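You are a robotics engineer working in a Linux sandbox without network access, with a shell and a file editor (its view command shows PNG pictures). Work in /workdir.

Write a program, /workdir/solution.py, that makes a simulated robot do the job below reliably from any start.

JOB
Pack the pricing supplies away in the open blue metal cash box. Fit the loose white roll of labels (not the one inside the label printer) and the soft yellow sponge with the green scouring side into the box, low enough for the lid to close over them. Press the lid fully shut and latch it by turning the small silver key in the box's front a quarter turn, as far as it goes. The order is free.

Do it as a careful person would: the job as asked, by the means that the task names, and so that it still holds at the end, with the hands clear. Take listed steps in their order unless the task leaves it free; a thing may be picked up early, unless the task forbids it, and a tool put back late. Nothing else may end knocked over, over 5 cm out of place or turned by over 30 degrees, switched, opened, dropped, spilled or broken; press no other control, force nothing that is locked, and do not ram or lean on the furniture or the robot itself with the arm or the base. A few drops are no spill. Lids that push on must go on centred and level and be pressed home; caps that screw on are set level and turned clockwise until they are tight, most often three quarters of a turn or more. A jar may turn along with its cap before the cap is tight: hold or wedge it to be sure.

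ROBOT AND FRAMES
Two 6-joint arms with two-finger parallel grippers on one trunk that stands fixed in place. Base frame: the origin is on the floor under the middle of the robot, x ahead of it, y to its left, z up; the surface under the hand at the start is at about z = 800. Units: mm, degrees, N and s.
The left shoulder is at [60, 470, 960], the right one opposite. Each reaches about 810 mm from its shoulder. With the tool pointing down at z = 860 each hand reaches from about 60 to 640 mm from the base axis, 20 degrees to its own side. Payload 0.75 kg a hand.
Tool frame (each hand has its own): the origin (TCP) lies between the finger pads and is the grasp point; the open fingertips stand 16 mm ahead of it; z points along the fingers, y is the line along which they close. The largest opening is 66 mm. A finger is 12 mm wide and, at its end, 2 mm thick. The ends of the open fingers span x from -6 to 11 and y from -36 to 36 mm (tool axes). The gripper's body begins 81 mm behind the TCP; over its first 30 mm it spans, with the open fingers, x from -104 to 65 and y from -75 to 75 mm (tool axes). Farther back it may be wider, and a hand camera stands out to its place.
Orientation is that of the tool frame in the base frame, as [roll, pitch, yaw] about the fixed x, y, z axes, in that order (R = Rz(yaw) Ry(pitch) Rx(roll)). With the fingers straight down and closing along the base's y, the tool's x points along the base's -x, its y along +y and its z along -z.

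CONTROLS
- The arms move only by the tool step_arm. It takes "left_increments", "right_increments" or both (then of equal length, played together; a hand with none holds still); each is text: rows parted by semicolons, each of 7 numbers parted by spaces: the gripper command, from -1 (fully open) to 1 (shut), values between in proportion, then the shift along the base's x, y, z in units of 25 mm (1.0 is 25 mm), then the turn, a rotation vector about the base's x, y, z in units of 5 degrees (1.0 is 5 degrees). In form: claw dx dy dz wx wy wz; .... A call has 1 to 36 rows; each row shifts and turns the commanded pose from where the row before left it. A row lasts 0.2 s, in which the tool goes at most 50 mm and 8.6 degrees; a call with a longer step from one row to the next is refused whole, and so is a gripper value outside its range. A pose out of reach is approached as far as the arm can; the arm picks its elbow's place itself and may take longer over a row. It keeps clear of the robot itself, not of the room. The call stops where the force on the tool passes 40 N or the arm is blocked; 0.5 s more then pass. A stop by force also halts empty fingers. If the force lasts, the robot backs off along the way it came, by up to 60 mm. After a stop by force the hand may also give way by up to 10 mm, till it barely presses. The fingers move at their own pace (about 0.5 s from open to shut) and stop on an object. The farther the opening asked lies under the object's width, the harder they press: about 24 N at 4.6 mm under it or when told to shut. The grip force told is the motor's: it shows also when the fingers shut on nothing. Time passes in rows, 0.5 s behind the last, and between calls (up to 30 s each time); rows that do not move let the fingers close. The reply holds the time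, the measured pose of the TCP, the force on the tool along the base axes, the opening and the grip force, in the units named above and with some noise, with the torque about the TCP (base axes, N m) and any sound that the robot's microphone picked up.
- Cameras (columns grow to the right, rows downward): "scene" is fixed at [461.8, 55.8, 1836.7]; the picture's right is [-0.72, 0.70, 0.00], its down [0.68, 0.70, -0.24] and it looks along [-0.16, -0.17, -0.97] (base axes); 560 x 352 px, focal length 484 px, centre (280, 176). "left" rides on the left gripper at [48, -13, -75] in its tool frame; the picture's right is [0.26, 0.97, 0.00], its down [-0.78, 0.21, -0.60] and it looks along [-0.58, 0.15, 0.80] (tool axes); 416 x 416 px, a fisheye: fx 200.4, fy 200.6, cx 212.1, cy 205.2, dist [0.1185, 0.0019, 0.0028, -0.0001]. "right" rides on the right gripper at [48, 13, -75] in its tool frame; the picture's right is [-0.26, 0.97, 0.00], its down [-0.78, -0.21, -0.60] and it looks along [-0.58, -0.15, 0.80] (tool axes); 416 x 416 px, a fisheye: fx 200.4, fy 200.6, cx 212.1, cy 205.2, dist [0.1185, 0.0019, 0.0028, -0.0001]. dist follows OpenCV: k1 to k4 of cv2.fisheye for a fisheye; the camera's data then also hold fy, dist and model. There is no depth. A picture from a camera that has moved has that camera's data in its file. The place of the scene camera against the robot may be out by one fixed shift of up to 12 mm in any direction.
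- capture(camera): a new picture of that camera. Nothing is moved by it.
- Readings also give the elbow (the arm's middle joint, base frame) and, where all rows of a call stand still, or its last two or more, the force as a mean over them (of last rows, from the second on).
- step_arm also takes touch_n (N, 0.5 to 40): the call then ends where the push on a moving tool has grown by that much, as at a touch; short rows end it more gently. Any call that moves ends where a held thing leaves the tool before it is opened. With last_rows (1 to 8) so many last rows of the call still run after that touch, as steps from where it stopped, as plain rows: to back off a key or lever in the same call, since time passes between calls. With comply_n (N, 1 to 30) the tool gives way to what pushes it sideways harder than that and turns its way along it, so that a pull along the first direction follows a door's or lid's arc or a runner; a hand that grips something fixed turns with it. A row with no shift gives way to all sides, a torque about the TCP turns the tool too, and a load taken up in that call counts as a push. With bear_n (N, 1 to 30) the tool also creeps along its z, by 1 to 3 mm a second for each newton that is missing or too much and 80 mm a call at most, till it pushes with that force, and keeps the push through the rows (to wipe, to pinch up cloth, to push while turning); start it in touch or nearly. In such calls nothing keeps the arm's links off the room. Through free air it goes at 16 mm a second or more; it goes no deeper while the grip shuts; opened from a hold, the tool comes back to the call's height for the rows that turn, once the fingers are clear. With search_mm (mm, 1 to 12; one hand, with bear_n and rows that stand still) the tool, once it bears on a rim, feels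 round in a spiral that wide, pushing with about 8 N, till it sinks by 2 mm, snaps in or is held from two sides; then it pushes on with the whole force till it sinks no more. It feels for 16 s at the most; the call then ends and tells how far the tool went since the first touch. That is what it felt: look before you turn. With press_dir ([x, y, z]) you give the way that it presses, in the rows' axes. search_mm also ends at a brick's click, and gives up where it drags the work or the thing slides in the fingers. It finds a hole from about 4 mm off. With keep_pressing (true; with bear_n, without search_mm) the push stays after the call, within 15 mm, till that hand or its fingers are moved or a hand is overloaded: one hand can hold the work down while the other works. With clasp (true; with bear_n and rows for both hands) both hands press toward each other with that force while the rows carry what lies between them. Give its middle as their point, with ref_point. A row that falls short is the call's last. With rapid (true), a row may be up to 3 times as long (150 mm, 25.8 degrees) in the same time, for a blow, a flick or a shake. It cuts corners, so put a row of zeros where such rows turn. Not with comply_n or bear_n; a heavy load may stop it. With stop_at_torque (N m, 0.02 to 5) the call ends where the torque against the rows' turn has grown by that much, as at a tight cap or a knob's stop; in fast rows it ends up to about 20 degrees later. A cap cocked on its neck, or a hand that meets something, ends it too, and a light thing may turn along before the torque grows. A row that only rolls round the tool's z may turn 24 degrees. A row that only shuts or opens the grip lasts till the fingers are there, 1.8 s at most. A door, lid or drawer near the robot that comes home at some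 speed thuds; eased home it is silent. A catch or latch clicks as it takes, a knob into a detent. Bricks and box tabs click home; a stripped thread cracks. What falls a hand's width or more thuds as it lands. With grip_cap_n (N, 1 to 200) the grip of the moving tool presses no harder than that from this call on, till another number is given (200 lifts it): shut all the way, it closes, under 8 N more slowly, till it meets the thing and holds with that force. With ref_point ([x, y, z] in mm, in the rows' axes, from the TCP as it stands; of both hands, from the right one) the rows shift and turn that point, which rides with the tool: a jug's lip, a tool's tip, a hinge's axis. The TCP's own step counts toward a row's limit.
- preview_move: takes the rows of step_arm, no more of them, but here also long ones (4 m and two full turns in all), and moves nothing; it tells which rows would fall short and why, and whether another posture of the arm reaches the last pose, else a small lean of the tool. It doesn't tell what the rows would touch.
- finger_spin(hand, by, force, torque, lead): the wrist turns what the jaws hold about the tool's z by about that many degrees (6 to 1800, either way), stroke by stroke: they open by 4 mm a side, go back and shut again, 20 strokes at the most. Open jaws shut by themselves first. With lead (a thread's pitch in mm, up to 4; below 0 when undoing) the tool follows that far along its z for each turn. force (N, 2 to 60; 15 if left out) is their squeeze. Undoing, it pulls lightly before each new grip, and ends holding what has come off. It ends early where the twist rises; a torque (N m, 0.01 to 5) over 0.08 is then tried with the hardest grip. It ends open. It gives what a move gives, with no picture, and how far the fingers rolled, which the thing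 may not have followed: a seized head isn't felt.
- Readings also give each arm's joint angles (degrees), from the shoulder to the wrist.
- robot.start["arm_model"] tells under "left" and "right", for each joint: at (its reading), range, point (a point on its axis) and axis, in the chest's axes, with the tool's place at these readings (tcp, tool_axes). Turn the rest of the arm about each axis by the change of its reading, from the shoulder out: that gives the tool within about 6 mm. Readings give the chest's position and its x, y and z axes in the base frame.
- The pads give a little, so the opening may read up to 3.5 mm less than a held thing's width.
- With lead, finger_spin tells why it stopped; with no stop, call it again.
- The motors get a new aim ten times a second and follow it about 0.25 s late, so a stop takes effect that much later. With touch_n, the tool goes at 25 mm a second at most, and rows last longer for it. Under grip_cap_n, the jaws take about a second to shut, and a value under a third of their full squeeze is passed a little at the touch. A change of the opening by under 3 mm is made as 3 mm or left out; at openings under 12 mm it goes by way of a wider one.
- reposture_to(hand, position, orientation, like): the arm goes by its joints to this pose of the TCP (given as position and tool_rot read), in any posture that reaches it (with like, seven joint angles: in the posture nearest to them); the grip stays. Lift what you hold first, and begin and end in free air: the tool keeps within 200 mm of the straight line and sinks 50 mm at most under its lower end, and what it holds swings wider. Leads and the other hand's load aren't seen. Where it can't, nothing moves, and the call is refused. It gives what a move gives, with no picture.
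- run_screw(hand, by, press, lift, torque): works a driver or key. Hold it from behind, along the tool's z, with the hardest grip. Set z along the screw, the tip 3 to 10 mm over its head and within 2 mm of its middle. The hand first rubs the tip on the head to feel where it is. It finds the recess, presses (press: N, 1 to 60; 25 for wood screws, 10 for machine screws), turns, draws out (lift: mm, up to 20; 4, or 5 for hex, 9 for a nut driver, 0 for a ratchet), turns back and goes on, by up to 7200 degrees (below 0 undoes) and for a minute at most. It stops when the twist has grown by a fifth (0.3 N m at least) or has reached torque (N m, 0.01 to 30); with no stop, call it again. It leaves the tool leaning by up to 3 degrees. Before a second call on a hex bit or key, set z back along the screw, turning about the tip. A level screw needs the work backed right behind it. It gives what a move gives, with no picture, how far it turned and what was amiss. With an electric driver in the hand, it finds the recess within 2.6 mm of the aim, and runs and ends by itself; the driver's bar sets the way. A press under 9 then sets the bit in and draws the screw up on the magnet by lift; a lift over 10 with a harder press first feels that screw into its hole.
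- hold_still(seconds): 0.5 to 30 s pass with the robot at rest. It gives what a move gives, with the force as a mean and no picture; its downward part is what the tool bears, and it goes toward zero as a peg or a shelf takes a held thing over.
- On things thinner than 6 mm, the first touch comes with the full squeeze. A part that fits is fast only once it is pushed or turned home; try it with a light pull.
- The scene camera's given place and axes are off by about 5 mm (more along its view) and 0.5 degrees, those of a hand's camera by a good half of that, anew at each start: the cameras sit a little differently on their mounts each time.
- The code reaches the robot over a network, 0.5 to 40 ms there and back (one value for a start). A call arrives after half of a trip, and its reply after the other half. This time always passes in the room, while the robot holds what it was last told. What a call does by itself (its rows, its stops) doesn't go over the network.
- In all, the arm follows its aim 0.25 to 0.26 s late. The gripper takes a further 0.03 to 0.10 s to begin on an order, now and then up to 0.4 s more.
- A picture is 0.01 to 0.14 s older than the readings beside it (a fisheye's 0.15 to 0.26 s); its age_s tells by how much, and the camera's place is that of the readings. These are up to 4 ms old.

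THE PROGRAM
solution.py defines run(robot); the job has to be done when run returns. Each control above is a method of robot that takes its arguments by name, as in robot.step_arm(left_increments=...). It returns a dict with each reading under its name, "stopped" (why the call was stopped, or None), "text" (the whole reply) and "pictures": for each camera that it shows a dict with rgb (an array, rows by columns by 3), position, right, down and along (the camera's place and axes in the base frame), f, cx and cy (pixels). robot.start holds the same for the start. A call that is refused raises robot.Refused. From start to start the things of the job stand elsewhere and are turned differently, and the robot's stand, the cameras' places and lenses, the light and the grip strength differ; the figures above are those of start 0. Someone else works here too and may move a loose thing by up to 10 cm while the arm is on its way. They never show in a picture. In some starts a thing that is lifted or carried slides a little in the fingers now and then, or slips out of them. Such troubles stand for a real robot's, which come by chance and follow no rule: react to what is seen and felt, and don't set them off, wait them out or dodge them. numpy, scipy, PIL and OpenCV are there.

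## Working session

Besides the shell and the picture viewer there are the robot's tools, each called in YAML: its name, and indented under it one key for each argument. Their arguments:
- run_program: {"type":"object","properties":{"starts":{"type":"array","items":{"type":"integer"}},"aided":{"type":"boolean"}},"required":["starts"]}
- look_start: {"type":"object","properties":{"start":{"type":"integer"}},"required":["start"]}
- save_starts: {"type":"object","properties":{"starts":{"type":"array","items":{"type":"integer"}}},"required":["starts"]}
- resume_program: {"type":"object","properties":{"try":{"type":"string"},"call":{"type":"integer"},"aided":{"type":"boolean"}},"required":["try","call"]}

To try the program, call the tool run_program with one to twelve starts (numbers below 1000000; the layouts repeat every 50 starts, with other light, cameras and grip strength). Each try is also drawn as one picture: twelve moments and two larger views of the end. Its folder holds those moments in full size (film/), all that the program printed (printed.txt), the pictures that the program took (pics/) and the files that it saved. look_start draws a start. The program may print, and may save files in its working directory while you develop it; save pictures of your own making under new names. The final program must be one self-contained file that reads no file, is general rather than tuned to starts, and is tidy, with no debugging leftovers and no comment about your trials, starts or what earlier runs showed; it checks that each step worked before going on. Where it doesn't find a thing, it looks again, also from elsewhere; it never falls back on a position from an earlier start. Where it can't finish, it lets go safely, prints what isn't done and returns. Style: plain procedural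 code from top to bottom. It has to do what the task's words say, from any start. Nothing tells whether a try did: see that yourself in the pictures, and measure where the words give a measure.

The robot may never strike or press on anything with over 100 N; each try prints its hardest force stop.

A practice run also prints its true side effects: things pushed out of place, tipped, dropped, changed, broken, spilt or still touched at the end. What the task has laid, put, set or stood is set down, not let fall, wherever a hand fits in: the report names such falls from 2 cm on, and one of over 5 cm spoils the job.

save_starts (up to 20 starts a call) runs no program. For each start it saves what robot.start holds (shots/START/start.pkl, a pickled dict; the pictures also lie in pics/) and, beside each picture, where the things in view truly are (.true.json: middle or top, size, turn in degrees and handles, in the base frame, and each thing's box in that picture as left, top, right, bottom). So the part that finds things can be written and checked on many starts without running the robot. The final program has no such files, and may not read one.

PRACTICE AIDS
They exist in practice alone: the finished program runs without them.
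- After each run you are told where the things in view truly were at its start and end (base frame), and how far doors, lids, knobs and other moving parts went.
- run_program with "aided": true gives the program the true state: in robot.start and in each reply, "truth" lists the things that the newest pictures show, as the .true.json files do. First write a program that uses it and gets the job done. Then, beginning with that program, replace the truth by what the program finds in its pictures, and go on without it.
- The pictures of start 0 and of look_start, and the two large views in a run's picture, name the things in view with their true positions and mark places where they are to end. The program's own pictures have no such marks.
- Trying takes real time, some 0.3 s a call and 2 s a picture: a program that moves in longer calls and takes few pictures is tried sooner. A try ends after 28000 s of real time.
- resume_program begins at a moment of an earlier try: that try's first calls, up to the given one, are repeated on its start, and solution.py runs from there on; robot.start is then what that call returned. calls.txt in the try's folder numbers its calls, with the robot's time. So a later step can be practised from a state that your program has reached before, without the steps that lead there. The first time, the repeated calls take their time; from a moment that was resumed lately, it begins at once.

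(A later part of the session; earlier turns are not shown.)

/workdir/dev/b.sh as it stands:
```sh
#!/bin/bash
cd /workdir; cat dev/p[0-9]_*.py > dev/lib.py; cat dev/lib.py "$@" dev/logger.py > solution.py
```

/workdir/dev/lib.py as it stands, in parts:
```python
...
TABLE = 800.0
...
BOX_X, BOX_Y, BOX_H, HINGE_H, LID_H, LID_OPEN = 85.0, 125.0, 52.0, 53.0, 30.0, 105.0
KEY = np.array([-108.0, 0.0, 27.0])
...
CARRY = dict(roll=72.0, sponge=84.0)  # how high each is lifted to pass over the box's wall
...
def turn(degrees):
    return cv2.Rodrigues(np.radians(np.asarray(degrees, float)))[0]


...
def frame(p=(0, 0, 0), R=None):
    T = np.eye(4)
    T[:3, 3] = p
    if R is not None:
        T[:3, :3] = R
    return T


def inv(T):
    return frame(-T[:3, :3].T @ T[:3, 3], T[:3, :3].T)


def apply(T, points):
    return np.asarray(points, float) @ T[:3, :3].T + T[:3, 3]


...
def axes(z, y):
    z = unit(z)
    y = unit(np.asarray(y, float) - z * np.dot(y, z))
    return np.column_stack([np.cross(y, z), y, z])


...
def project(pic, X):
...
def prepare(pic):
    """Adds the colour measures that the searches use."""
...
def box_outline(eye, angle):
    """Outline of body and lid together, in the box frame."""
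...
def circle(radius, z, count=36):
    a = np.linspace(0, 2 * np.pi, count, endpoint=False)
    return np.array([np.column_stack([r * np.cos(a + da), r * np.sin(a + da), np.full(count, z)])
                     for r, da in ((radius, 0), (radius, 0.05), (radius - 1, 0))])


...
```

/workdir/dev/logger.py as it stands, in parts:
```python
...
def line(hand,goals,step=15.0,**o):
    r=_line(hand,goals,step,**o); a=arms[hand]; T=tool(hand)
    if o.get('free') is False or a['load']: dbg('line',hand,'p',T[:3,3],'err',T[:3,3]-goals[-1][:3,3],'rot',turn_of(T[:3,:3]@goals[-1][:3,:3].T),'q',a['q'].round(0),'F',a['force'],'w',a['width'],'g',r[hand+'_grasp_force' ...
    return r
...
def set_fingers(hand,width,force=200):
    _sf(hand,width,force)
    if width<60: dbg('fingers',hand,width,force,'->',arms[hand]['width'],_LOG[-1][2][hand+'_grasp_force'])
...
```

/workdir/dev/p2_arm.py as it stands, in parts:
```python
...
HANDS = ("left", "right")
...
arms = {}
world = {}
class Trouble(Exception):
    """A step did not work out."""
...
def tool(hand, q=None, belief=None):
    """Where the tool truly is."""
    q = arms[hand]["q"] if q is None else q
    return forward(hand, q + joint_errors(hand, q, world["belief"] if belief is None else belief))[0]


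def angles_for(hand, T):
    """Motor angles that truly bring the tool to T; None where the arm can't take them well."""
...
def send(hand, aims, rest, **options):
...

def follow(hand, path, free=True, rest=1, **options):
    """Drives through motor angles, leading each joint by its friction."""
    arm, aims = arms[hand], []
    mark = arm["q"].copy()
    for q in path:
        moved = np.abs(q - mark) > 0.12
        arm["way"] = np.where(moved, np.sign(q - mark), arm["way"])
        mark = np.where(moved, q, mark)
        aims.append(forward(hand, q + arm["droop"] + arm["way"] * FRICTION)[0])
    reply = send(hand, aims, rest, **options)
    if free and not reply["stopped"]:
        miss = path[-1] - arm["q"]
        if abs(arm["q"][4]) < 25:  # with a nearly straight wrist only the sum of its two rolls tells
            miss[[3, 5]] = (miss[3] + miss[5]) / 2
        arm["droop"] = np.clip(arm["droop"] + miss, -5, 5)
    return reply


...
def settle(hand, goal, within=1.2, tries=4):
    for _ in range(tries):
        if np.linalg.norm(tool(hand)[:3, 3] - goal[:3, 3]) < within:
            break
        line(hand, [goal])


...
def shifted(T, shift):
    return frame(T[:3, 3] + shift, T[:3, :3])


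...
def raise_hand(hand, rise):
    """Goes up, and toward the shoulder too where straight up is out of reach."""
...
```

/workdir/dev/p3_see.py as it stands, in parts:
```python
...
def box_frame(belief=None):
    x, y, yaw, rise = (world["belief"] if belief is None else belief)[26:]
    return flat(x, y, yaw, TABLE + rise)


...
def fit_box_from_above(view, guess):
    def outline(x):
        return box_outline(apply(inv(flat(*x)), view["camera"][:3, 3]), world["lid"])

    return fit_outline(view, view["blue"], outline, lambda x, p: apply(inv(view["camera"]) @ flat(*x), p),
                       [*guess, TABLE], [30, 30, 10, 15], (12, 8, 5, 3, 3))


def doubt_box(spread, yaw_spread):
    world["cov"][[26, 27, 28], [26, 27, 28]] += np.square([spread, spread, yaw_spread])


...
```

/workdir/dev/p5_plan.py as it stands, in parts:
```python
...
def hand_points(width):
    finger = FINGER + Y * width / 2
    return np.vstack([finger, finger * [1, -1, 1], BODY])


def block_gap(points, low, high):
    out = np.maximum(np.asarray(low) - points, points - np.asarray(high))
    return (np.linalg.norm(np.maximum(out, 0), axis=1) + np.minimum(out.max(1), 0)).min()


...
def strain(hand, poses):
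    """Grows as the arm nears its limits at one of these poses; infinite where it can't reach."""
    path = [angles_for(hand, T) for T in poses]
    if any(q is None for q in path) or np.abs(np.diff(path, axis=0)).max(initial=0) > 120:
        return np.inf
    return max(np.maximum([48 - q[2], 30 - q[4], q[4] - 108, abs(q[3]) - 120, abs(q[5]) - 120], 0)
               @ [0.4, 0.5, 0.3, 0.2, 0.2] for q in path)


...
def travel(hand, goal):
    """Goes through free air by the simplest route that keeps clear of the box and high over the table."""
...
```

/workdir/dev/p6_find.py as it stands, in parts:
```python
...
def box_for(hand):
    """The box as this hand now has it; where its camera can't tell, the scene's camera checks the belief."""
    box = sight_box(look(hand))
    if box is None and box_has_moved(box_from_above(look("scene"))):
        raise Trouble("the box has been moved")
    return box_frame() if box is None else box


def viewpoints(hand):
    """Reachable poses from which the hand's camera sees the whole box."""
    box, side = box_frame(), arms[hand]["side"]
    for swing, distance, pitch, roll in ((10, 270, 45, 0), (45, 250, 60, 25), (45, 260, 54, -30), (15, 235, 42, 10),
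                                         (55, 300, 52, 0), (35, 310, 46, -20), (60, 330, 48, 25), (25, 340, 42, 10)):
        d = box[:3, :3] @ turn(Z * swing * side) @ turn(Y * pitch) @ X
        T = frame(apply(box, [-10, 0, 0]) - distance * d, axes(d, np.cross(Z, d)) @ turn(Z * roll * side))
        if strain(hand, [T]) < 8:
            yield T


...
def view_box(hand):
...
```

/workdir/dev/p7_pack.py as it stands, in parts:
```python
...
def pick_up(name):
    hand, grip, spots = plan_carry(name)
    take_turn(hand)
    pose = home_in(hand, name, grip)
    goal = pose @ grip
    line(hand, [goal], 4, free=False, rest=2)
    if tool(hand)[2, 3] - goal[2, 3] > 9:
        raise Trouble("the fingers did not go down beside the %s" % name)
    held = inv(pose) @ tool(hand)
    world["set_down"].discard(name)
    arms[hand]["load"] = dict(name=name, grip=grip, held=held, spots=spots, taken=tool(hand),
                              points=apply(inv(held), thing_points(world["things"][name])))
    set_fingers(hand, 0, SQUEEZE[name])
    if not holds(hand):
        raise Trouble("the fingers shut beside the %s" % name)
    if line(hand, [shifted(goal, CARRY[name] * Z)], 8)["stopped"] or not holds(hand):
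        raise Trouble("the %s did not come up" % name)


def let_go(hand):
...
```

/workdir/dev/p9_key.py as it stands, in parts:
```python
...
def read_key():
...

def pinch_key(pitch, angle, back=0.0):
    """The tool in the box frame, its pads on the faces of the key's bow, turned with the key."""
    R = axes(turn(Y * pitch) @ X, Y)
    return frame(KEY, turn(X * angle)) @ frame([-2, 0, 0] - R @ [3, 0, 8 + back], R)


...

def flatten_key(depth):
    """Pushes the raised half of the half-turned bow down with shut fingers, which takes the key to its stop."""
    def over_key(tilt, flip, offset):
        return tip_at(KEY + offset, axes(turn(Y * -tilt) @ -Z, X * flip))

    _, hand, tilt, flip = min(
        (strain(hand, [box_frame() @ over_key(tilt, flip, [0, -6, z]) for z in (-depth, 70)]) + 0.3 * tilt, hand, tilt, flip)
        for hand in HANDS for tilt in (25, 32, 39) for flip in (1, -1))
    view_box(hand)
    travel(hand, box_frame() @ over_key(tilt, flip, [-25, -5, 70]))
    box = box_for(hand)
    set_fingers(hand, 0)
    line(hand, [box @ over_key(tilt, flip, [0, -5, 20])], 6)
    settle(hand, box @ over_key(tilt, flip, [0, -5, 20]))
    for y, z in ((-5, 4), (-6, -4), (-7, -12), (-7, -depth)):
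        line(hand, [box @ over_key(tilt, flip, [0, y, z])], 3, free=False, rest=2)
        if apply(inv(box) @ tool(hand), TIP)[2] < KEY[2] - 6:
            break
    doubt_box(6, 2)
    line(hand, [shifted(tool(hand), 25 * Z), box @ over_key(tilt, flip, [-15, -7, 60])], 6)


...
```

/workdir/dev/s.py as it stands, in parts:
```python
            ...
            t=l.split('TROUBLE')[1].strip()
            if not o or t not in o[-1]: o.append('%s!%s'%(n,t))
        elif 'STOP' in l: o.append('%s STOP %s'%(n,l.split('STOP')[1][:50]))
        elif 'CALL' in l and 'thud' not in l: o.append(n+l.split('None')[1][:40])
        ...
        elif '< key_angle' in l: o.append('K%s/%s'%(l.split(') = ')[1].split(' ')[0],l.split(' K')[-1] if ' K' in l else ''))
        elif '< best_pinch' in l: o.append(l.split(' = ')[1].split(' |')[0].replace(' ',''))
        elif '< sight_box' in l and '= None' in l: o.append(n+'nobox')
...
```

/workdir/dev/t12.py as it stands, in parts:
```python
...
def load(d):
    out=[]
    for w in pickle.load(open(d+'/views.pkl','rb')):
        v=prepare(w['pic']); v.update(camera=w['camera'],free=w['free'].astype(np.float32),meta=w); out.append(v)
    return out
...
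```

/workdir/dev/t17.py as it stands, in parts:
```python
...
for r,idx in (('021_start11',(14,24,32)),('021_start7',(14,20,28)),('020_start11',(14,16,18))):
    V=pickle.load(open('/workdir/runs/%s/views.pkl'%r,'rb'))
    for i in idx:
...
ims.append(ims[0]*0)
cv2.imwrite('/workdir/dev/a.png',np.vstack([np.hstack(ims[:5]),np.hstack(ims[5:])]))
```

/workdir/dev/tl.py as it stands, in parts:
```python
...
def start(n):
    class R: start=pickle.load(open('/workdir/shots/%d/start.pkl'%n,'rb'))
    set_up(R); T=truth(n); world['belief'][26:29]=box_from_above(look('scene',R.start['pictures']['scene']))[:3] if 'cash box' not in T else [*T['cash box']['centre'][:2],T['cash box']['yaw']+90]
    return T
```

```bash
cd /workdir; sed -n '/> pick_up (roll)/,/< pack/p' runs/024_start7/trace.txt | cut -c1-200 | head -50
```

```text
  #27 > pick_up (roll) t=50
    #27 < plan_carry (roll) = (left, [2.6 0.0 37.6 y180], spots_in_box) | R(394,-129,831) S(506,380,816) B(521,50,828) L105.0 K-0.0
    #27 > home_in (left, roll, [2.6 0.0 37.6 y180]) t=50
      #31 < find_thing (roll, left:15) = [399.8 -130.5 802.9 y0] h62 | R(394,-129,831) S(506,380,816) B(521,50,828) L105.0 K-0.0
      #34 < find_thing (roll, left:16) = [398.7 -129.8 802.9 y0] h62 | R(394,-129,831) S(506,380,816) B(521,50,828) L105.0 K-0.0
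      #37 < find_thing (roll, left:17) = [397.1 -128.9 802.9 y0] h62 | R(394,-129,831) S(506,380,816) B(521,50,828) L105.0 K-0.0
    #41 < home_in  = [397.1 -128.9 802.9 y-40] | R(394,-129,831) S(506,380,816) B(521,50,828) L105.0 K-0.0
    #42 line left p [ 401.3 -131.3  849.6] err [ 2.2 -0.7  9.1] rot [-0.6 -0.3  0.4] q [ 66.  54.  55. -35.  35.  46.] F [ 0.8 -1.5  5.6] w 66.0 g 0.0
    #42 TROUBLE the fingers did not go down beside the roll
  #42 TROUBLE the fingers did not go down beside the roll
#42 > withdraw (left) t=69
#45 < withdraw  = None | R(399,-123,831) S(506,380,816) B(521,50,828) L105.0 K-0.0
#45 > withdraw (right) t=78
#45 < withdraw  = None | R(399,-123,831) S(506,380,816) B(521,50,828) L105.0 K-0.0
#46 < box_from_above (scene:18) = [532.7  46.8  -0.3 791.9] | R(399,-123,831) S(506,380,816) B(521,50,828) L105.0 K-0.0
#46 > pack (roll) t=78
  #46 > locate (roll) t=78
    #47 < box_from_above (scene:19) = [533.6  46.9  -0.4 789.9] | R(399,-123,831) S(506,380,816) B(521,50,828) L105.0 K-0.0
    #47 < find_thing (roll, scene:19) = [403.8 -126.0 802.9 y0] h62 | R(399,-123,831) S(506,380,816) B(521,50,828) L105.0 K-0.0
    #47 < find_thing (sponge, scene:19) = [515.7 380.2 802.9 y48] h31 | R(399,-123,831) S(506,380,816) B(521,50,828) L105.0 K-0.0
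  #47 < locate  = None | R(399,-123,831) S(506,380,816) B(521,50,828) L105.0 K-0.0
  #47 > pick_up (roll) t=78
    #47 < plan_carry (roll) = (left, [2.6 0.0 37.6 y180], spots_in_box) | R(399,-123,831) S(506,380,816) B(521,50,828) L105.0 K-0.0
    #47 > home_in (left, roll, [2.6 0.0 37.6 y180]) t=78
      #51 < find_thing (roll, left:20) = [404.5 -123.7 802.9 y0] h62 | R(399,-123,831) S(506,380,816) B(521,50,828) L105.0 K-0.0
      #54 < find_thing (roll, left:21) = [403.8 -123.1 802.9 y0] h62 | R(399,-123,831) S(506,380,816) B(521,50,828) L105.0 K-0.0
      #57 < find_thing (roll, left:22) = [402.4 -122.5 802.9 y0] h62 | R(399,-123,831) S(506,380,816) B(521,50,828) L105.0 K-0.0
    #61 < home_in  = [402.4 -122.5 802.9 y-40] | R(399,-123,831) S(506,380,816) B(521,50,828) L105.0 K-0.0
    #62 line left p [ 404.8 -124.3  845.6] err [ 0.3 -0.1  5.1] rot [-0.4 -0.   0.1] q [ 65.  53.  57. -34.  34.  45.] F [ 0.8 -1.2  5.6] w 66.0 g 0.1
    #63 fingers left 0 20 -> 57.4 20.0
    #64 line left p [ 404.7 -123.1  903. ] err [ 0.3  1.1 -9.6] rot [0.9 0.3 0.1] q [ 65.  49.  53. -29.  42.  38.] F [  0.3   0.8 -11.2] w 57.4 g 19.6
  #64 < pick_up  = None | R(399,-121,889) S(506,380,816) B(521,50,828) L105.0 K-0.0
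  #64 > put_down (left) t=102
    #66 < sight_box (left:23) = None | R(529,-15,915) S(506,380,816) B(521,50,828) L105.0 K-0.0
    #67 < box_from_above (scene:24) = [532.8  45.9   0.2 792.9] | R(530,-15,915) S(506,380,816) B(521,50,828) L105.0 K-0.0
    #68 line left p [540.7 -16.1 915.2] err [ 1.5 -0.9  1.6] rot [ 0.  -0.2 -0.2] q [ 39.  51.  48.  32.  50. -54.] F [ 6.8 -3.8  4.4] w 57.4 g 20.1
    #69 line left p [539.4 -14.2 909. ] err [ 0.2  1.  -4.6] rot [0.4 0.3 0.2] q [ 39.  51.  49.  32.  50. -54.] F [ 25.1 -19.6  -2.3] w 57.4 g 20.2
    #70 line left p [539.2 -13.9 875.1] err [0.  1.3 5.5] rot [-0.3 -0.4  0.4] q [ 39.  52.  53.  36.  44. -59.] F [ 5.8 -3.5  4.8] w 57.4 g 19.5
    #71 line left p [539.  -16.2 848.4] err [-0.2 -0.9  3.8] rot [-0.2 -0.1 -0.3] q [ 39.  55.  53.  38.  43. -62.] F [-22.5  17.5   4.3] w 57.4 g 19.3
    #74 < find_thing (roll, left:25) = [540.7 -19.4 802.9 y0] h62 | R(533,-15,835) S(506,380,816) B(521,50,828) L105.0 K-0.0
  #74 < put_down  = None | R(533,-15,835) S(506,380,816) B(521,50,828) L105.0 K-0.0
#74 < pack  = None | R(533,-15,835) S(506,380,816) B(521,50,828) L105.0 K-0.0
```

```bash
cd /workdir; head -15 runs/024_start7/trace.txt | cut -c1-100 | grep above; grep -h "sight_box.*None" runs/024_start{0,2,4,7,16}/trace.txt | cut -c1-50; cat > dev/v2.py <<'EOF'
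import sys,pickle; sys.path.insert(0,'/workdir/dev')
from lib import *
# v2.py cols size run:idx ...   draws the believed box outline and the masked part
n,size=int(sys.argv[1]),int(sys.argv[2]); ims=[]
for a in sys.argv[3:]:
    r,i=a.split(':'); v=pickle.load(open('/workdir/runs/%s/views.pkl'%r,'rb'))[int(i)]
    p=prepare(v['pic']); im=(255*(v['pic']['rgb'][...,::-1]/255.)**0.7).astype(np.uint8); im[~v['free']]=im[~v['free']]//2+np.uint8([0,0,60])
    s=size/max(im.shape[:2]); im=cv2.resize(im,None,fx=s,fy=s,interpolation=cv2.INTER_CUBIC if s>1 else cv2.INTER_AREA)
    C=inv(v['camera'])@v['box']
    for uv in project(p,apply(C,box_outline(inv(C)[:3,3],v['lid'])[0])): cv2.circle(im,tuple(np.int32((uv+0.5)*s)),1,(0,255,255),-1)
    c=np.zeros((size,size,3),np.uint8); c[:im.shape[0],:im.shape[1]]=im[:size,:size]; cv2.putText(c,a,(4,16),0,0.5,(0,255,0),1); ims.append(c)
while len(ims)%n: ims.append(ims[0]*0)
cv2.imwrite('/workdir/dev/a.png',np.vstack([np.hstack(ims[i:i+n]) for i in range(0,len(ims),n)]))
EOF
python3 dev/v2.py 3 416 024_start0:18 024_start2:18 024_start7:23 024_start16:18 024_start4:25 023_start1:18
```

```text
  #3 < box_from_above (scene:2) = [525.1  48.   -0.4 787.8] | R(394,-129,831) S(506,380,816) B(521,5
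  #26 < box_from_above (scene:13) = [523.   48.4  -0.4 792.4] | R(394,-129,831) S(506,380,816) B(521
    #42 < sight_box (right:18) = None | R(469,-110
    #378 < sight_box (right:85) = None | R(476,-11
    #417 < sight_box (right:92) = None | R(476,-11
    #43 < sight_box (right:18) = None | R(488,-150
    #70 < sight_box (left:25) = None | R(492,-151,
    #43 < sight_box (right:18) = None | R(467,-159
    #68 < sight_box (left:25) = None | R(468,-158,
    #305 < sight_box (right:70) = None | R(476,-18
    #338 < sight_box (right:77) = None | R(476,-18
    #66 < sight_box (left:23) = None | R(529,-15,9
    #43 < sight_box (right:18) = None | R(269,27,8
```

View /workdir/dev/a.png

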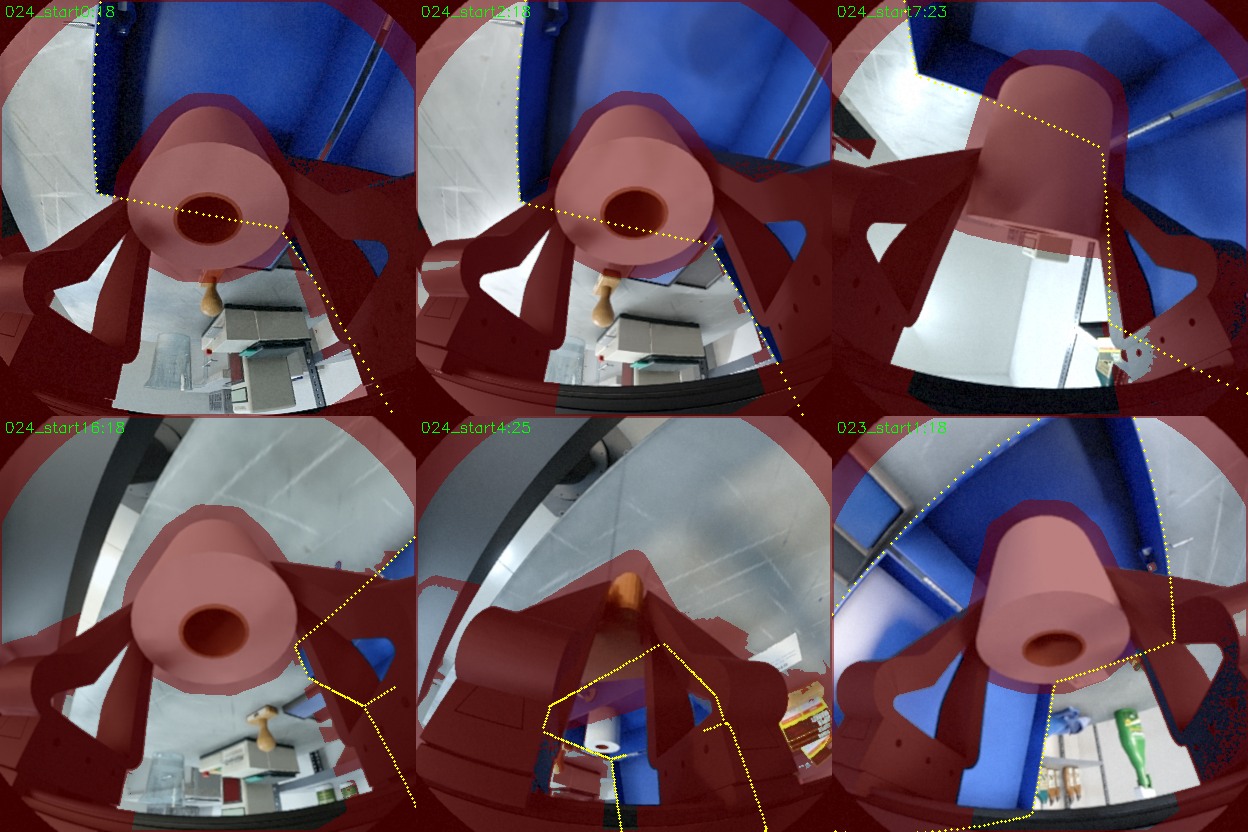

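```bash
cd /workdir/dev; python3 - <<'EOF'
def sub(f,a,b,n=1):
    s=open(f).read(); assert s.count(a)>=1,(f,a); open(f,'w').write(s.replace(a,b) if n==0 else s.replace(a,b,n))
s=open('p9_key.py').read()
s=s[:s.index('def pinch_key')]+'''def pinch_key(pitch, roll, back=0.0):
    """The tool in the box frame, its fingers about the key's bow, rolled about the key's axis."""
    R = axes(turn(Y * pitch) @ X, Y)
    return frame(KEY, turn(X * roll)) @ frame([-2, 0, 0] - R @ [3, 0, 8 + back], R)


def best_pinch(begin):
    """The hand, its pitch, its lead on the key, its opening, and the angle up to which it can turn the key.

    The table keeps the hand from rolling far, so the bow is first held by its faces and then by its edges.
    """
    options, box = [], box_frame()
    for lead, width, extra in ((0, 22, 0), (-90, 38, 0), (-82, 38, 1.5), (-74, 38, 5)):
        for hand in HANDS:
            for pitch in range(36, 81, 4):
                cost, before = 0, pinch_key(pitch, begin + lead, 70)
                for end in np.linspace(begin, 100, (100 - begin) // 5 + 2):
                    T = pinch_key(pitch, end + lead)
                    points = apply(T, hand_points(width))
                    cost = max(cost, strain(hand, [box @ before, box @ T, box @ pinch_key(pitch, end + lead, 30)]))
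                    if np.isinf(cost) or points[:, 2].min() < 7 \\
                            or block_gap(points, [-BOX_X, -BOX_Y, 0], [BOX_X, BOX_Y, HINGE_H + LID_H]) < 8:
                        break
                    before = T
                    if end > begin + 9:
                        options.append((cost + extra - 0.6 * end - 10 * (end == 100), hand, pitch, lead, width, end))
    if not options:
        raise Trouble("no hand reaches the key")
    return min(options)[1:]


def twist_key(begin):
    hand, pitch, lead, width, end = best_pinch(begin)
    view_box(hand)
    travel(hand, box_frame() @ pinch_key(pitch, begin + lead, 70))
    box = box_for(hand)
    arms[hand]["grip"] = 1 - width / 33
    for back, step in ((25, 8), (0, 4)):
        line(hand, [box @ pinch_key(pitch, begin + lead, back)], step)
        settle(hand, box @ pinch_key(pitch, begin + lead, back))
    set_fingers(hand, 0)
    roll = begin + lead
    for rolls in np.split(np.linspace(roll, end + lead, 17)[1:], 4):
        poses = [box @ pinch_key(pitch, angle) for angle in rolls]
        if np.isinf(strain(hand, poses)) or line(hand, poses, 8, free=False)["stopped"]:
            break
        roll = rolls[-1]
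    set_fingers(hand, width)
    doubt_box(6, 2)
    line(hand, [box @ pinch_key(pitch, roll, 30)], 6, free=False)
    raise_hand(hand, 60)


def latch():
    for turns in range(6):
        angle = read_key()
        if angle >= (88 if turns < 3 else 86):
            return
        twist_key(max(angle, 0))
    raise Trouble("the key doesn't go to its stop")
'''
open('p9_key.py','w').write(s)
sub('p2_arm.py','''    reply = send(hand, aims, rest, **options)
    if free and not''','''    reply = send(hand, aims, rest, **options)
    if again and "force" in (reply["stopped"] or "") and arm["q"][2] < 55:
        reached = np.argmin(np.abs(np.array(path) - arm["q"]).sum(1))
        return follow(hand, path[min(reached + 1, len(path) - 1):], free, rest, again - 1, **options)
    if free and not''')
sub('p2_arm.py','''def follow(hand, path, free=True, rest=1, **options):
    """Drives through motor angles, leading each joint by its friction."""''','''def follow(hand, path, free=True, rest=1, again=2, **options):
    """Drives through motor angles, leading each joint by its friction.

    In a stretched arm the friction alone can read as a great force, so there a stop is not taken at once.
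    """''')
sub('p5_plan.py','''    return max(np.maximum([48 - q[2], 30 - q[4], q[4] - 108, abs(q[3]) - 120, abs(q[5]) - 120], 0)
               @ [0.4, 0.5, 0.3, 0.2, 0.2] for q in path)''','''    return max(np.maximum([52 - q[2], 44 - q[2], 30 - q[4], q[4] - 108, abs(q[3]) - 120, abs(q[5]) - 120], 0)
               @ [0.4, 1.5, 0.5, 0.3, 0.2, 0.2] for q in path)''')
sub('p6_find.py','if strain(hand, [T]) < 8:','if strain(hand, [T]) < 5:')
sub('p3_see.py','''                       [*guess, TABLE], [30, 30, 10, 15], (12, 8, 5, 3, 3))''','''                       [*guess, box_frame()[2, 3]], [30, 30, 10, 1 if world["scene_shift"].any() else 15],
                       (12, 8, 5, 3, 3))''')
sub('p7_pack.py','''    if tool(hand)[2, 3] - goal[2, 3] > 9:
        raise Trouble("the fingers did not go down beside the %s" % name)
''','''    if tool(hand)[2, 3] - goal[2, 3] > 13:
        raise Trouble("the fingers did not go down beside the %s" % name)
    settle(hand, goal, 4, 1)
''')
sub('p7_pack.py','''        raise Trouble("the %s did not come up" % name)
''','''        raise Trouble("the %s did not come up" % name)
    settle(hand, shifted(goal, CARRY[name] * Z), 4, 1)
''')
sub('logger.py',' flatten_key','')
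sub('s.py',"elif '< best_pinch' in l: o.append(l.split(' = ')[1].split(' |')[0].replace(' ',''))","elif '< best_pinch' in l: o.append(l.split(' = ')[1].split(' |')[0].replace(' ','').replace('eft','').replace('ight',''))")
sub('logger.py','v[:5]','v[:6]')
sub('s.py',"l.split('STOP')[1][:50]","re.sub(r'stopped in |\\(|hand\\)|the ','',l.split('STOP')[1])[:36]")
sub('s.py',"o.append('%s!%s'%(n,t))","o.append('%s!%s'%(n,t[:50]))")
sub('s.py',"if not o or t not in o[-1]","if not o or t[:50] not in o[-1]")
EOF
./b.sh; cat > t20.py <<'EOF'
from tl import *
import time
start(1); world['lid']=0
for x,y,yaw in eval(sys.argv[1]):
    world['belief'][26:29]=x,y,yaw; a=0; o=''; t=time.time()
    for k in range(4):
        try: h,p,l,w,e=best_pinch(a)
        except Trouble: o+=' NONE'; break
        qs=np.array([angles_for(h,box_frame()@pinch_key(p,r+l)) for r in np.linspace(a,e,6)])
        o+=' | %s p%d l%d ->%.0f q3>%.0f q5>%.0f'%(h[0],p,l,e,qs[:,2].min(),qs[:,4].min()); a=int(e)-1
        if e>=99: break
    print((x,y,yaw),[len(list(viewpoints(h))) for h in HANDS],o,'%.1fs'%(time.time()-t),flush=True)
EOF
(python3 t20.py "[(475,0,0),(475,-50,0),(475,-100,0),(475,50,0),(525,50,0),(525,-50,0),(525,0,0),(495,-91,4)]" > /tmp/a.txt & python3 t20.py "[(523,104,0),(561,126,-3),(560,-120,0),(560,0,0),(400,0,0),(420,-150,10),(420,150,-10),(600,60,0)]" > /tmp/b.txt; wait); cat /tmp/a.txt /tmp/b.txt
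```

```text
(475, 0, 0) [8, 8]  | l p40 l0 ->38 q3>49 q5>56 | r p40 l-74 ->100 q3>50 q5>39 0.3s
(475, -50, 0) [8, 8]  | r p76 l0 ->43 q3>81 q5>14 | r p60 l-74 ->100 q3>57 q5>16 0.4s
(475, -100, 0) [8, 8]  | r p80 l0 ->38 q3>91 q5>21 | r p72 l-74 ->100 q3>62 q5>14 0.3s
(475, 50, 0) [8, 8]  | l p44 l0 ->43 q3>64 q5>50 | l p76 l-74 ->100 q3>50 q5>15 0.3s
(525, 50, 0) [8, 8]  | l p44 l0 ->43 q3>56 q5>47 | l p52 l-74 ->100 q3>64 q5>16 0.3s
(525, -50, 0) [8, 8]  | r p80 l0 ->38 q3>68 q5>24 | r p44 l-74 ->100 q3>61 q5>28 0.3s
(525, 0, 0) [8, 8]  | r p80 l0 ->38 q3>48 q5>25 | l p80 l-74 ->76 q3>45 q5>25 | l p48 l-90 ->100 q3>64 q5>36 0.6s
(495, -91, 4) [8, 8]  | r p80 l0 ->38 q3>88 q5>26 | r p72 l-74 ->100 q3>61 q5>17 0.2s
(523, 104, 0) [8, 8]  | l p52 l0 ->48 q3>66 q5>41 | l p80 l-82 ->100 q3>66 q5>25 0.3s
(561, 126, -3) [8, 6]  | l p52 l0 ->48 q3>72 q5>34 | l p80 l-82 ->100 q3>66 q5>32 0.3s
(560, -120, 0) [6, 8]  | r p80 l0 ->38 q3>78 q5>30 | r p44 l-74 ->100 q3>80 q5>23 0.2s
(560, 0, 0) [8, 8]  | r p72 l0 ->48 q3>47 q5>17 | l p40 l-74 ->100 q3>46 q5>31 0.4s
(400, 0, 0) [8, 8]  | l p40 l0 ->38 q3>56 q5>61 | r p40 l-74 ->100 q3>58 q5>45 0.3s
(420, -150, 10) [6, 8]  | r p80 l0 ->38 q3>115 q5>24 | r p80 l-74 ->100 q3>92 q5>23 0.2s
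(420, 150, -10) [8, 6]  | l p52 l0 ->48 q3>105 q5>32 | l p80 l-82 ->100 q3>104 q5>23 0.3s
(600, 60, 0) [8, 8]  | l p40 l0 ->38 q3>54 q5>44 | l p76 l-74 ->76 q3>51 q5>27 | l p64 l-90 ->100 q3>55 q5>32 0.4s
```

run_program:
  starts: [0,4,7,22,18,11]
  aided: true

```text
start 0: the program ran to its end; ended at 548 s after 319 calls; force stops 0; side effects: none; picture: runs/025_start0/film.png
truly, at the start (base frame, mm): label roll middle [416.0, -276.0, 831.0], turned -35.0 degrees; cash box top [478.0, -50.0, 803.0], turned -90.0 degrees; sponge middle [322.0, 188.0, 816.0]; cash box lid middle [601.0, -50.0, 933.0], turned to 105.0 degrees (shut 0.0, open 105.0); cash box key middle [381.0, -46.0, 826.0], turned to -0.0 degrees (shut 0.0, open 90.0); cash box middle [471.0, -50.0, 828.0], turned -90.0 degrees; rubber stamp middle [530.0, -330.0, 839.0], turned -90.0 degrees; stock card middle [540.0, 170.0, 800.0], turned -90.0 degrees; ink pad middle [620.0, -240.0, 808.0], turned -90.0 degrees
truly, at the end (base frame, mm): label roll middle [474.0, -121.0, 835.0], turned -150.0 degrees; cash box lid middle [474.0, -46.0, 876.0], turned to -0.0 degrees (shut 0.0, open 105.0); cash box key middle [388.0, -42.0, 832.0], turned to 90.0 degrees (shut 0.0, open 90.0); spray bottle trigger middle [512.0, 564.0, 1025.0], turned to -0.0 degrees (shut 0.0, open 20.0); spray bottle middle [525.0, 530.0, 935.0], turned -70.0 degrees; rubber stamp middle [530.0, -330.0, 839.0], turned -90.0 degrees
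truly, parts that move: cash box lid turns from 0 (shut) to 105 (open) degrees: 105 at the start, -0 to 105 on the way, -0 at the end; cash box key turns from 0 (shut) to 90 (open) degrees: -0 at the start, -0 to 90 on the way, 90 at the end; spray bottle trigger turns from 0 (shut) to 20 (open) degrees: -0 at the start, -0 to -0 on the way, -0 at the end; print key slides from 0 (shut) to 3 (open) mm: -0 at the start, -0 to -0 on the way, -0 at the end; label station lid turns from 0 (shut) to 105 (open) degrees: -0 at the start, -0 to -0 on the way, -0 at the end; clear key slides from 0 (shut) to 3 (open) mm: -0 at the start, -0 to -0 on the way, -0 at the end; power slider slides from 0 (shut) to 16 (open) mm: 0 at the start, 0 to 0 on the way, 0 at the end
Trying again, since the key doesn't go to its stop.
The roll and the sponge are in the box, the lid is shut and the key is turned.

start 4: the program ran to its end; ended at 1185 s after 720 calls; force stops 0; side effects: none; picture: runs/025_start4/film.png
truly, at the start (base frame, mm): label roll middle [315.0, -258.0, 831.0], turned -150.0 degrees; cash box top [478.0, -100.0, 803.0], turned -90.0 degrees; sponge middle [472.0, 244.0, 816.0]; cash box lid middle [601.0, -100.0, 933.0], turned to 105.0 degrees (shut 0.0, open 105.0); cash box key middle [381.0, -96.0, 826.0], turned to -0.0 degrees (shut 0.0, open 90.0); cash box middle [470.0, -100.0, 828.0], turned -90.0 degrees; stock card middle [540.0, 120.0, 800.0], turned -90.0 degrees; rubber stamp middle [530.0, -380.0, 839.0], turned -90.0 degrees
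truly, at the end (base frame, mm): cash box lid middle [504.0, -78.0, 876.0], turned to -0.0 degrees (shut 0.0, open 105.0); cash box key middle [418.0, -69.0, 832.0], turned to 85.5 degrees (shut 0.0, open 90.0); spray bottle trigger middle [513.0, 514.0, 1025.0], turned to -0.0 degrees (shut 0.0, open 20.0); spray bottle middle [525.0, 480.0, 935.0], turned -70.0 degrees; rubber stamp middle [530.0, -380.0, 839.0], turned -90.0 degrees
truly, parts that move: cash box lid turns from 0 (shut) to 105 (open) degrees: 105 at the start, -0 to 105 on the way, -0 at the end; cash box key turns from 0 (shut) to 90 (open) degrees: -0 at the start, -0 to 85.5 on the way, 85.5 at the end; spray bottle trigger turns from 0 (shut) to 20 (open) degrees: -0 at the start, -0 to -0 on the way, -0 at the end
Trying again, since the key doesn't go to its stop.
Trying again, since the key doesn't go to its stop.
Trying again, since the key doesn't go to its stop.
Trying again, since the key doesn't go to its stop.
The roll and the sponge are in the box, the lid is shut and the key is turned.

start 7: the program ran to its end; ended at 1077 s after 687 calls; force stops 0; side effects: none; picture: runs/025_start7/film.png
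truly, at the start (base frame, mm): label roll middle [394.0, -129.0, 831.0], turned -174.0 degrees; cash box top [528.0, 50.0, 803.0], turned -90.0 degrees; sponge middle [506.0, 380.0, 816.0]; cash box lid middle [651.0, 50.0, 933.0], turned to 105.0 degrees (shut 0.0, open 105.0); cash box key middle [431.0, 54.0, 826.0], turned to -0.0 degrees (shut 0.0, open 90.0); cash box middle [521.0, 50.0, 828.0], turned -90.0 degrees
truly, at the end (base frame, mm): label roll middle [511.0, -3.0, 835.0], turned 150.0 degrees; cash box lid middle [496.0, 64.0, 876.0], turned to -0.0 degrees (shut 0.0, open 105.0); cash box key middle [410.0, 68.0, 832.0], turned to 90.0 degrees (shut 0.0, open 90.0); spray bottle middle [575.0, 630.0, 935.0], turned -70.0 degrees
truly, parts that move: cash box lid turns from 0 (shut) to 105 (open) degrees: 105 at the start, -0 to 105 on the way, -0 at the end; cash box key turns from 0 (shut) to 90 (open) degrees: -0 at the start, -0 to 90 on the way, 90 at the end; spray bottle trigger turns from 0 (shut) to 20 (open) degrees: -0 at the start, -0 to -0 on the way, -0 at the end; label station lid turns from 0 (shut) to 105 (open) degrees: -0 at the start, -0 to -0 on the way, -0 at the end
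Trying again, since the key doesn't go to its stop.
Trying again, since the key doesn't go to its stop.
Trying again, since the key doesn't go to its stop.
Trying again, since the key doesn't go to its stop.
The roll and the sponge are in the box, the lid is shut and the key is turned.

start 22: the program ran to its end; ended at 300 s after 175 calls; force stops 0; side effects: none; picture: runs/025_start22/film.png
truly, at the start (base frame, mm): label roll middle [424.0, -252.0, 831.0], turned 44.0 degrees; cash box top [565.0, 126.0, 803.0], turned -93.0 degrees; sponge middle [379.0, 261.0, 816.0]; cash box lid middle [688.0, 119.0, 933.0], turned to 105.0 degrees (shut 0.0, open 105.0); cash box key middle [468.0, 135.0, 826.0], turned to -0.0 degrees (shut 0.0, open 90.0); measuring jug middle [530.0, -560.0, 872.0], turned 10.0 degrees; power slider middle [601.0, -479.0, 856.0], slid to 0.0 (shut 0.0, open 16.0); clear key middle [612.0, -448.0, 852.0], slid to -0.0 (shut 0.0, open 3.0); print key middle [612.0, -416.0, 852.0], slid to -0.0 (shut 0.0, open 3.0)
truly, at the end (base frame, mm): cash box lid middle [552.0, 127.0, 876.0], turned to -0.0 degrees (shut 0.0, open 105.0); cash box key middle [466.0, 135.0, 832.0], turned to 90.0 degrees (shut 0.0, open 90.0); measuring jug middle [530.0, -560.0, 872.0], turned 10.0 degrees; stock card middle [540.0, 320.0, 800.0], turned -90.0 degrees; spray bottle trigger middle [512.0, 714.0, 1025.0], turned to -0.0 degrees (shut 0.0, open 20.0); power slider middle [601.0, -479.0, 856.0], slid to 0.0 (shut 0.0, open 16.0); print key middle [612.0, -416.0, 852.0], slid to -0.0 (shut 0.0, open 3.0); clear key middle [612.0, -448.0, 852.0], slid to -0.0 (shut 0.0, open 3.0); rubber stamp middle [530.0,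 -180.0, 839.0], turned -90.0 degrees; spray bottle middle [525.0, 680.0, 935.0], turned -70.0 degrees
truly, parts that move: cash box lid turns from 0 (shut) to 105 (open) degrees: 105 at the start, -0 to 105 on the way, -0 at the end; cash box key turns from 0 (shut) to 90 (open) degrees: -0 at the start, -0 to 90 on the way, 90 at the end; power slider slides from 0 (shut) to 16 (open) mm: 0 at the start, 0 to 0 on the way, 0 at the end; clear key slides from 0 (shut) to 3 (open) mm: -0 at the start, -0 to -0 on the way, -0 at the end; print key slides from 0 (shut) to 3 (open) mm: -0 at the start, -0 to -0 on the way, -0 at the end; label station lid turns from 0 (shut) to 105 (open) degrees: -0 at the start, -0 to -0 on the way, -0 at the end; spray bottle trigger turns from 0 (shut) to 20 (open) degrees: -0 at the start, -0 to -0 on the way, -0 at the end
The roll and the sponge are in the box, the lid is shut and the key is turned.

start 18: the program crashed; ended at 209 s after 123 calls; force stops 0; side effects: sponge tipped; sponge is still touched; picture: runs/025_start18/film.png
truly, at the start (base frame, mm): label roll middle [371.0, -166.0, 831.0], turned 2.0 degrees; cash box top [528.0, -50.0, 803.0], turned -90.0 degrees; sponge middle [313.0, 192.0, 816.0]; cash box lid middle [651.0, -50.0, 933.0], turned to 105.0 degrees (shut 0.0, open 105.0); cash box key middle [431.0, -46.0, 826.0], turned to -0.0 degrees (shut 0.0, open 90.0); cash box middle [521.0, -50.0, 828.0], turned -90.0 degrees; rubber stamp middle [580.0, -330.0, 839.0], turned -90.0 degrees
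truly, at the end (base frame, mm): label roll middle [519.0, -110.0, 835.0], turned 38.0 degrees; cash box top [528.0, -50.0, 803.0], turned -90.0 degrees; sponge middle [510.0, 37.0, 852.0]; cash box lid middle [651.0, -50.0, 933.0], turned to 105.0 degrees (shut 0.0, open 105.0); cash box key middle [431.0, -46.0, 826.0], turned to -0.0 degrees (shut 0.0, open 90.0); cash box middle [520.0, -50.0, 828.0], turned -90.0 degrees; stock card middle [590.0, 170.0, 800.0], turned -90.0 degrees; price card middle [753.0, 200.0, 844.0], turned -90.0 degrees; price card middle [803.0, 200.0, 844.0], turned -90.0 degrees; ink pad middle [670.0, -240.0, 808.0], turned -90.0 degrees; card block middle [800.0, 200.0, 813.0], turned -90.0 degrees; blank price card middle [834.0, -1.0, 800.0], turned -86.0 degrees; rubber stamp middle [580.0, -330.0, 839.0], turned -90.0 degrees
truly, parts that move: cash box lid turns from 0 (shut) to 105 (open) degrees: 105 at the start, 105 to 105 on the way, 105 at the end; cash box key turns from 0 (shut) to 90 (open) degrees: -0 at the start, -0 to -0 on the way, -0 at the end; spray bottle trigger turns from 0 (shut) to 20 (open) degrees: -0 at the start, -0 to -0 on the way, -0 at the end; label station lid turns from 0 (shut) to 105 (open) degrees: -0 at the start, -0 to -0 on the way, -0 at the end
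Trying again, since the right arm was stopped: stopped in row 22 (right hand): the held thing left the tool; the commanded pose is now the measured one.
Trying again, since the sponge is not where it was.
Traceback (most recent call last):
  File "solution.py", line 1438, in run
    try: _run(_Rob(robot))
         ~~~~^^^^^^^^^^^^^
  File "solution.py", line 1363, in run
    attempt(*steps[0][1:])
    ~~~~~~~^^^^^^^^^^^^^^^
  File "solution.py", line 1344, in attempt
    return step(*arguments)
  File "solution.py", line 1415, in g
    try: r=f(*a,**k)
           ~^^^^^^^^
  File "solution.py", line 1137, in pack
    put_down(next(filter(holds, HANDS)))
             ~~~~^^^^^^^^^^^^^^^^^^^^^^
StopIteration

start 11: the program ran to its end; ended at 1374 s after 882 calls; force stops 0; side effects: none; picture: runs/025_start11/film.png
truly, at the start (base frame, mm): label roll middle [452.0, -330.0, 831.0], turned 103.0 degrees; cash box top [478.0, 0.0, 803.0], turned -90.0 degrees; sponge middle [479.0, 376.0, 816.0]; cash box lid middle [601.0, 0.0, 933.0], turned to 105.0 degrees (shut 0.0, open 105.0); cash box key middle [381.0, 4.0, 826.0], turned to -0.0 degrees (shut 0.0, open 90.0); cash box middle [471.0, 0.0, 828.0], turned -90.0 degrees; rubber stamp middle [530.0, -280.0, 839.0], turned -90.0 degrees; stock card middle [540.0, 220.0, 800.0], turned -90.0 degrees
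truly, at the end (base frame, mm): cash box lid middle [500.0, -11.0, 876.0], turned to -0.0 degrees (shut 0.0, open 105.0); cash box key middle [414.0, 2.0, 829.0], turned to 35.3 degrees (shut 0.0, open 90.0); spray bottle trigger middle [512.0, 614.0, 1025.0], turned to -0.0 degrees (shut 0.0, open 20.0); spray bottle middle [525.0, 580.0, 935.0], turned -70.0 degrees; rubber stamp middle [530.0, -280.0, 839.0], turned -90.0 degrees; measuring jug middle [530.0, -660.0, 872.0], turned 10.0 degrees; stock card middle [540.0, 220.0, 800.0], turned -90.0 degrees
truly, parts that move: cash box lid turns from 0 (shut) to 105 (open) degrees: 105 at the start, -0 to 105 on the way, -0 at the end; cash box key turns from 0 (shut) to 90 (open) degrees: -0 at the start, -0 to 41.3 on the way, 35.3 at the end; spray bottle trigger turns from 0 (shut) to 20 (open) degrees: -0 at the start, -0 to -0 on the way, -0 at the end; print key slides from 0 (shut) to 3 (open) mm: -0 at the start, -0 to -0 on the way, -0 at the end; label station lid turns from 0 (shut) to 105 (open) degrees: -0 at the start, -0 to -0 on the way, -0 at the end; clear key slides from 0 (shut) to 3 (open) mm: -0 at the start, -0 to -0 on the way, -0 at the end; power slider slides from 0 (shut) to 16 (open) mm: 0 at the start, 0 to 0 on the way, 0 at the end
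Trying again, since the key doesn't go to its stop.
Trying again, since the key doesn't go to its stop.
Trying again, since the key doesn't go to its stop.
Trying again, since the key doesn't go to its stop.
Trying again, since the key doesn't go to its stop.
Giving up, since the key doesn't go to its stop. Not done: turn the key.
```

```bash
cd /workdir; python3 dev/s.py 025
```

```text
025_start0 r:r #40nobox s:l w20.5/3.6 #64nobox #81thud K-1/-0.0 (r,72,0,22,47.6) K47/47.3 (r,52,-82,38,100.0) K15/17.4 (r,72,0,22,48.1) K47/47.3 (r,52,-82,38,100.0) K15/16.8 (r,72,0,22,48.1) K48/47.6 (r,52,-82,38,100.0) #210!the key doesn't go to its stop K18/17.4 (r,76,0,22,46.9) K46/46.5 (r,48,-82,38,100.0) K16/17.0 (r,76,0,22,45.6) K44/45.0 (r,40,-82,38,100.0) K81/80.6 (l,40,-90,38,100.0) K91/90.0  t=548 cpu 19 R(474,-121,835) S(489,-29,820) B(477,-46,828) L-0.0 K90.0
025_start4 r:r #41nobox s:l~ w22.1/4.3 #65nobox s:r w22.4/2.9 #109thud K0/-0.0 (r,80,0,22,38.1) K37/37.9 (r,72,-74,38,100.0) K25/25.5 (r,80,0,22,39.1) K37/38.2 (r,72,-74,38,100.0) K25/25.7 (r,80,0,22,39.1) #231nobox K38/38.5 (r,68,-74,38,100.0) #250!the key doesn't go to its stop K26/25.5 (r,76,0,22,45.7) K37/44.3 (r,44,-74,38,100.0) K25/25.3 (r,80,0,22,39.1) K38/38.4 (r,68,-74,38,100.0) K24/25.3 (r,76,0,22,43.0) K41/41.9 (r,68,-74,38,100.0) #374!the key doesn't go to its stop K27/25.2 (r,76,0,22,46.5) K43/44.9 (r,68,-74,38,100.0) K23/25.3 (r,76,0,22,47.1) K45/45.6 (r,44,-82,38,100.0) K16/16.1 (r,76,0,22,45.6) #485nobox K44/44.7 (r,40,-82,38,100.0) #499!the key doesn't go to its stop K17/16.9 (r,76,0,22,46.3) K44/45.2 (r,40,-82,38,100.0) K17/17.3 (r,76,0,22,46.3) K44/45.5 (r,40,-82,38,100.0) K16/17.8 (r,76,0,22,45.6) #606nobox K44/44.4 (r,40,-82,38,100.0) #625!the key doesn't go to its stop K17/17.3 (r,76,0,22,46.3) K43/45.0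 (r,60,-74,38,100.0) K23/25.4 (r,76,0,22,47.1) K45/46.0 (r,44,-82,38,100.0) K86/85.5  t=1185 cpu 36 R(481,-150,835) S(499,-53,820) B(507,-79,828) L-0.0 K85.5
025_start7 r:l #47nobox s:l w20.1/4.3 #87thud K0/-0.0 (l,44,0,22,42.9) K41/41.8 (l,68,-74,38,100.0) K25/25.1 (l,48,0,22,43.8) K42/42.7 (l,68,-74,38,100.0) K24/24.3 (l,44,0,22,43.0) K41/41.6 (l,68,-74,38,100.0) #233!the key doesn't go to its stop K24/24.7 (l,44,0,22,43.0) K41/42.0 (l,68,-74,38,100.0) K25/24.7 (l,48,0,22,43.8) K42/42.6 (l,72,-74,38,100.0) K25/24.9 (l,48,0,22,43.8) K43/43.4 (l,72,-74,38,100.0) #380!the key doesn't go to its stop K24/24.3 (l,44,0,22,43.0) K41/41.7 (l,72,-74,38,100.0) K24/24.5 (l,44,0,22,43.0) K42/42.2 (l,72,-74,38,100.0) K25/25.1 (l,48,0,22,43.8) K42/42.7 (l,72,-74,38,100.0) #512!the key doesn't go to its stop K25/25.3 (l,48,0,22,43.8) K43/43.4 (l,72,-74,38,100.0) K25/24.7 (l,48,0,22,43.8) K43/42.9 (l,72,-74,38,100.0) K25/25.2 (l,48,0,22,43.8) K42/42.4 (l,76,-74,38,100.0) #641!the key doesn't go to its stop K26/25.7 (l,52,0,22,45.7) K44/44.7 (l,80,-82,38,100.0) K91/90.0  t=1077 cpu 30 R(511,-3,835) S(529,106,820) B(499,64,828) L-0.0 K90.0
025_start11 r:r s:l w19.6/3.6 #85thud K0/-0.0 (l,40,0,22,38.1) K37/36.9 (r,40,-74,38,100.0) K23/25.4 (l,36,0,22,37.4) K36/36.5 (l,80,-74,38,85.2) #167thud K10/10.1 (l,40,0,22,38.4) K37/37.4 (l,80,-74,38,85.5) #206thud #210!the key doesn't go to its stop K10/10.1 (l,40,0,22,38.4) K37/37.4 (l,72,-74,38,90.3) K16/15.5 (l,44,0,22,40.7) K39/39.5 (l,56,-74,38,100.0) K24/24.4 (l,40,0,22,38.2) K37/37.5 (l,76,-74,38,85.5) #349!the key doesn't go to its stop K10/10.4 (l,40,0,22,38.4) K37/37.3 (l,76,-74,38,85.5) K10/10.5 (l,40,0,22,38.4) K37/37.4 (l,76,-74,38,85.5) K11/10.6 (l,36,0,22,35.7) K35/34.9 (r,76,0,22,44.3) #493!the key doesn't go to its stop K39/38.9 (r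,36,-74,38,100.0) K23/25.5 (l,44,0,22,42.2) K41/41.3 (l,56,-74,38,100.0) K25/24.5 (l,40,0,22,39.1) K38/38.4 (l,80,-74,38,80.9) #607thud K6/6.2 (l,44,0,22,40.6) #633!the key doesn't go to its stop K39/39.7 (l,76,-74,38,85.9) K12/11.4 (l,44,0,22,41.3) K40/40.7 (l,76,-74,38,86.2) K12/12.1 (l,44,0,22,41.3) K40/40.3 (l,76,-74,38,86.2) K12/12.1 (l,44,0,22,41.3) #757!the key doesn't go to its stop K41/40.6 (l,52,-74,38,100.0) K24/23.4 (l,40,0,22,38.2) K37/37.1 (l,80,-74,38,80.6) #821thud K5/4.8 (l,40,0,22,38.2) K37/37.1 (l,76,-74,38,80.6) K7/6.3 (l,36,0,22,36.4) #879!the key doesn't go to its stop  t=1374 cpu 38 R(500,-85,835) S(518,59,820) B(503,-12,828) L-0.0 K35.3
025_start18 r:r s:l~ w25.5/3.7 s:r w30.7/3.5 #86 STOP  row 22 right : held thing left tool #86!the right arm was stopped: stopped in row 22 (righ w0.0/25.9 s:l~ #99nosponge/left #99!the sponge is not where it was s:l~ w53.0/3.3 CRASH  t=209 cpu 15 R(519,-110,835) S(509,37,852) B(520,-50,828) L105.0 K-0.0
025_start22 r:r~ #45nobox r:l #73nobox s:l w28.1/4.0 #114thud K0/-0.0 (l,52,0,22,47.6) K46/46.2 (l,76,-82,38,100.0) K90/90.0  t=300 cpu 12 R(580,61,835) S(576,174,820) B(556,127,828) L-0.0 K90.0
```

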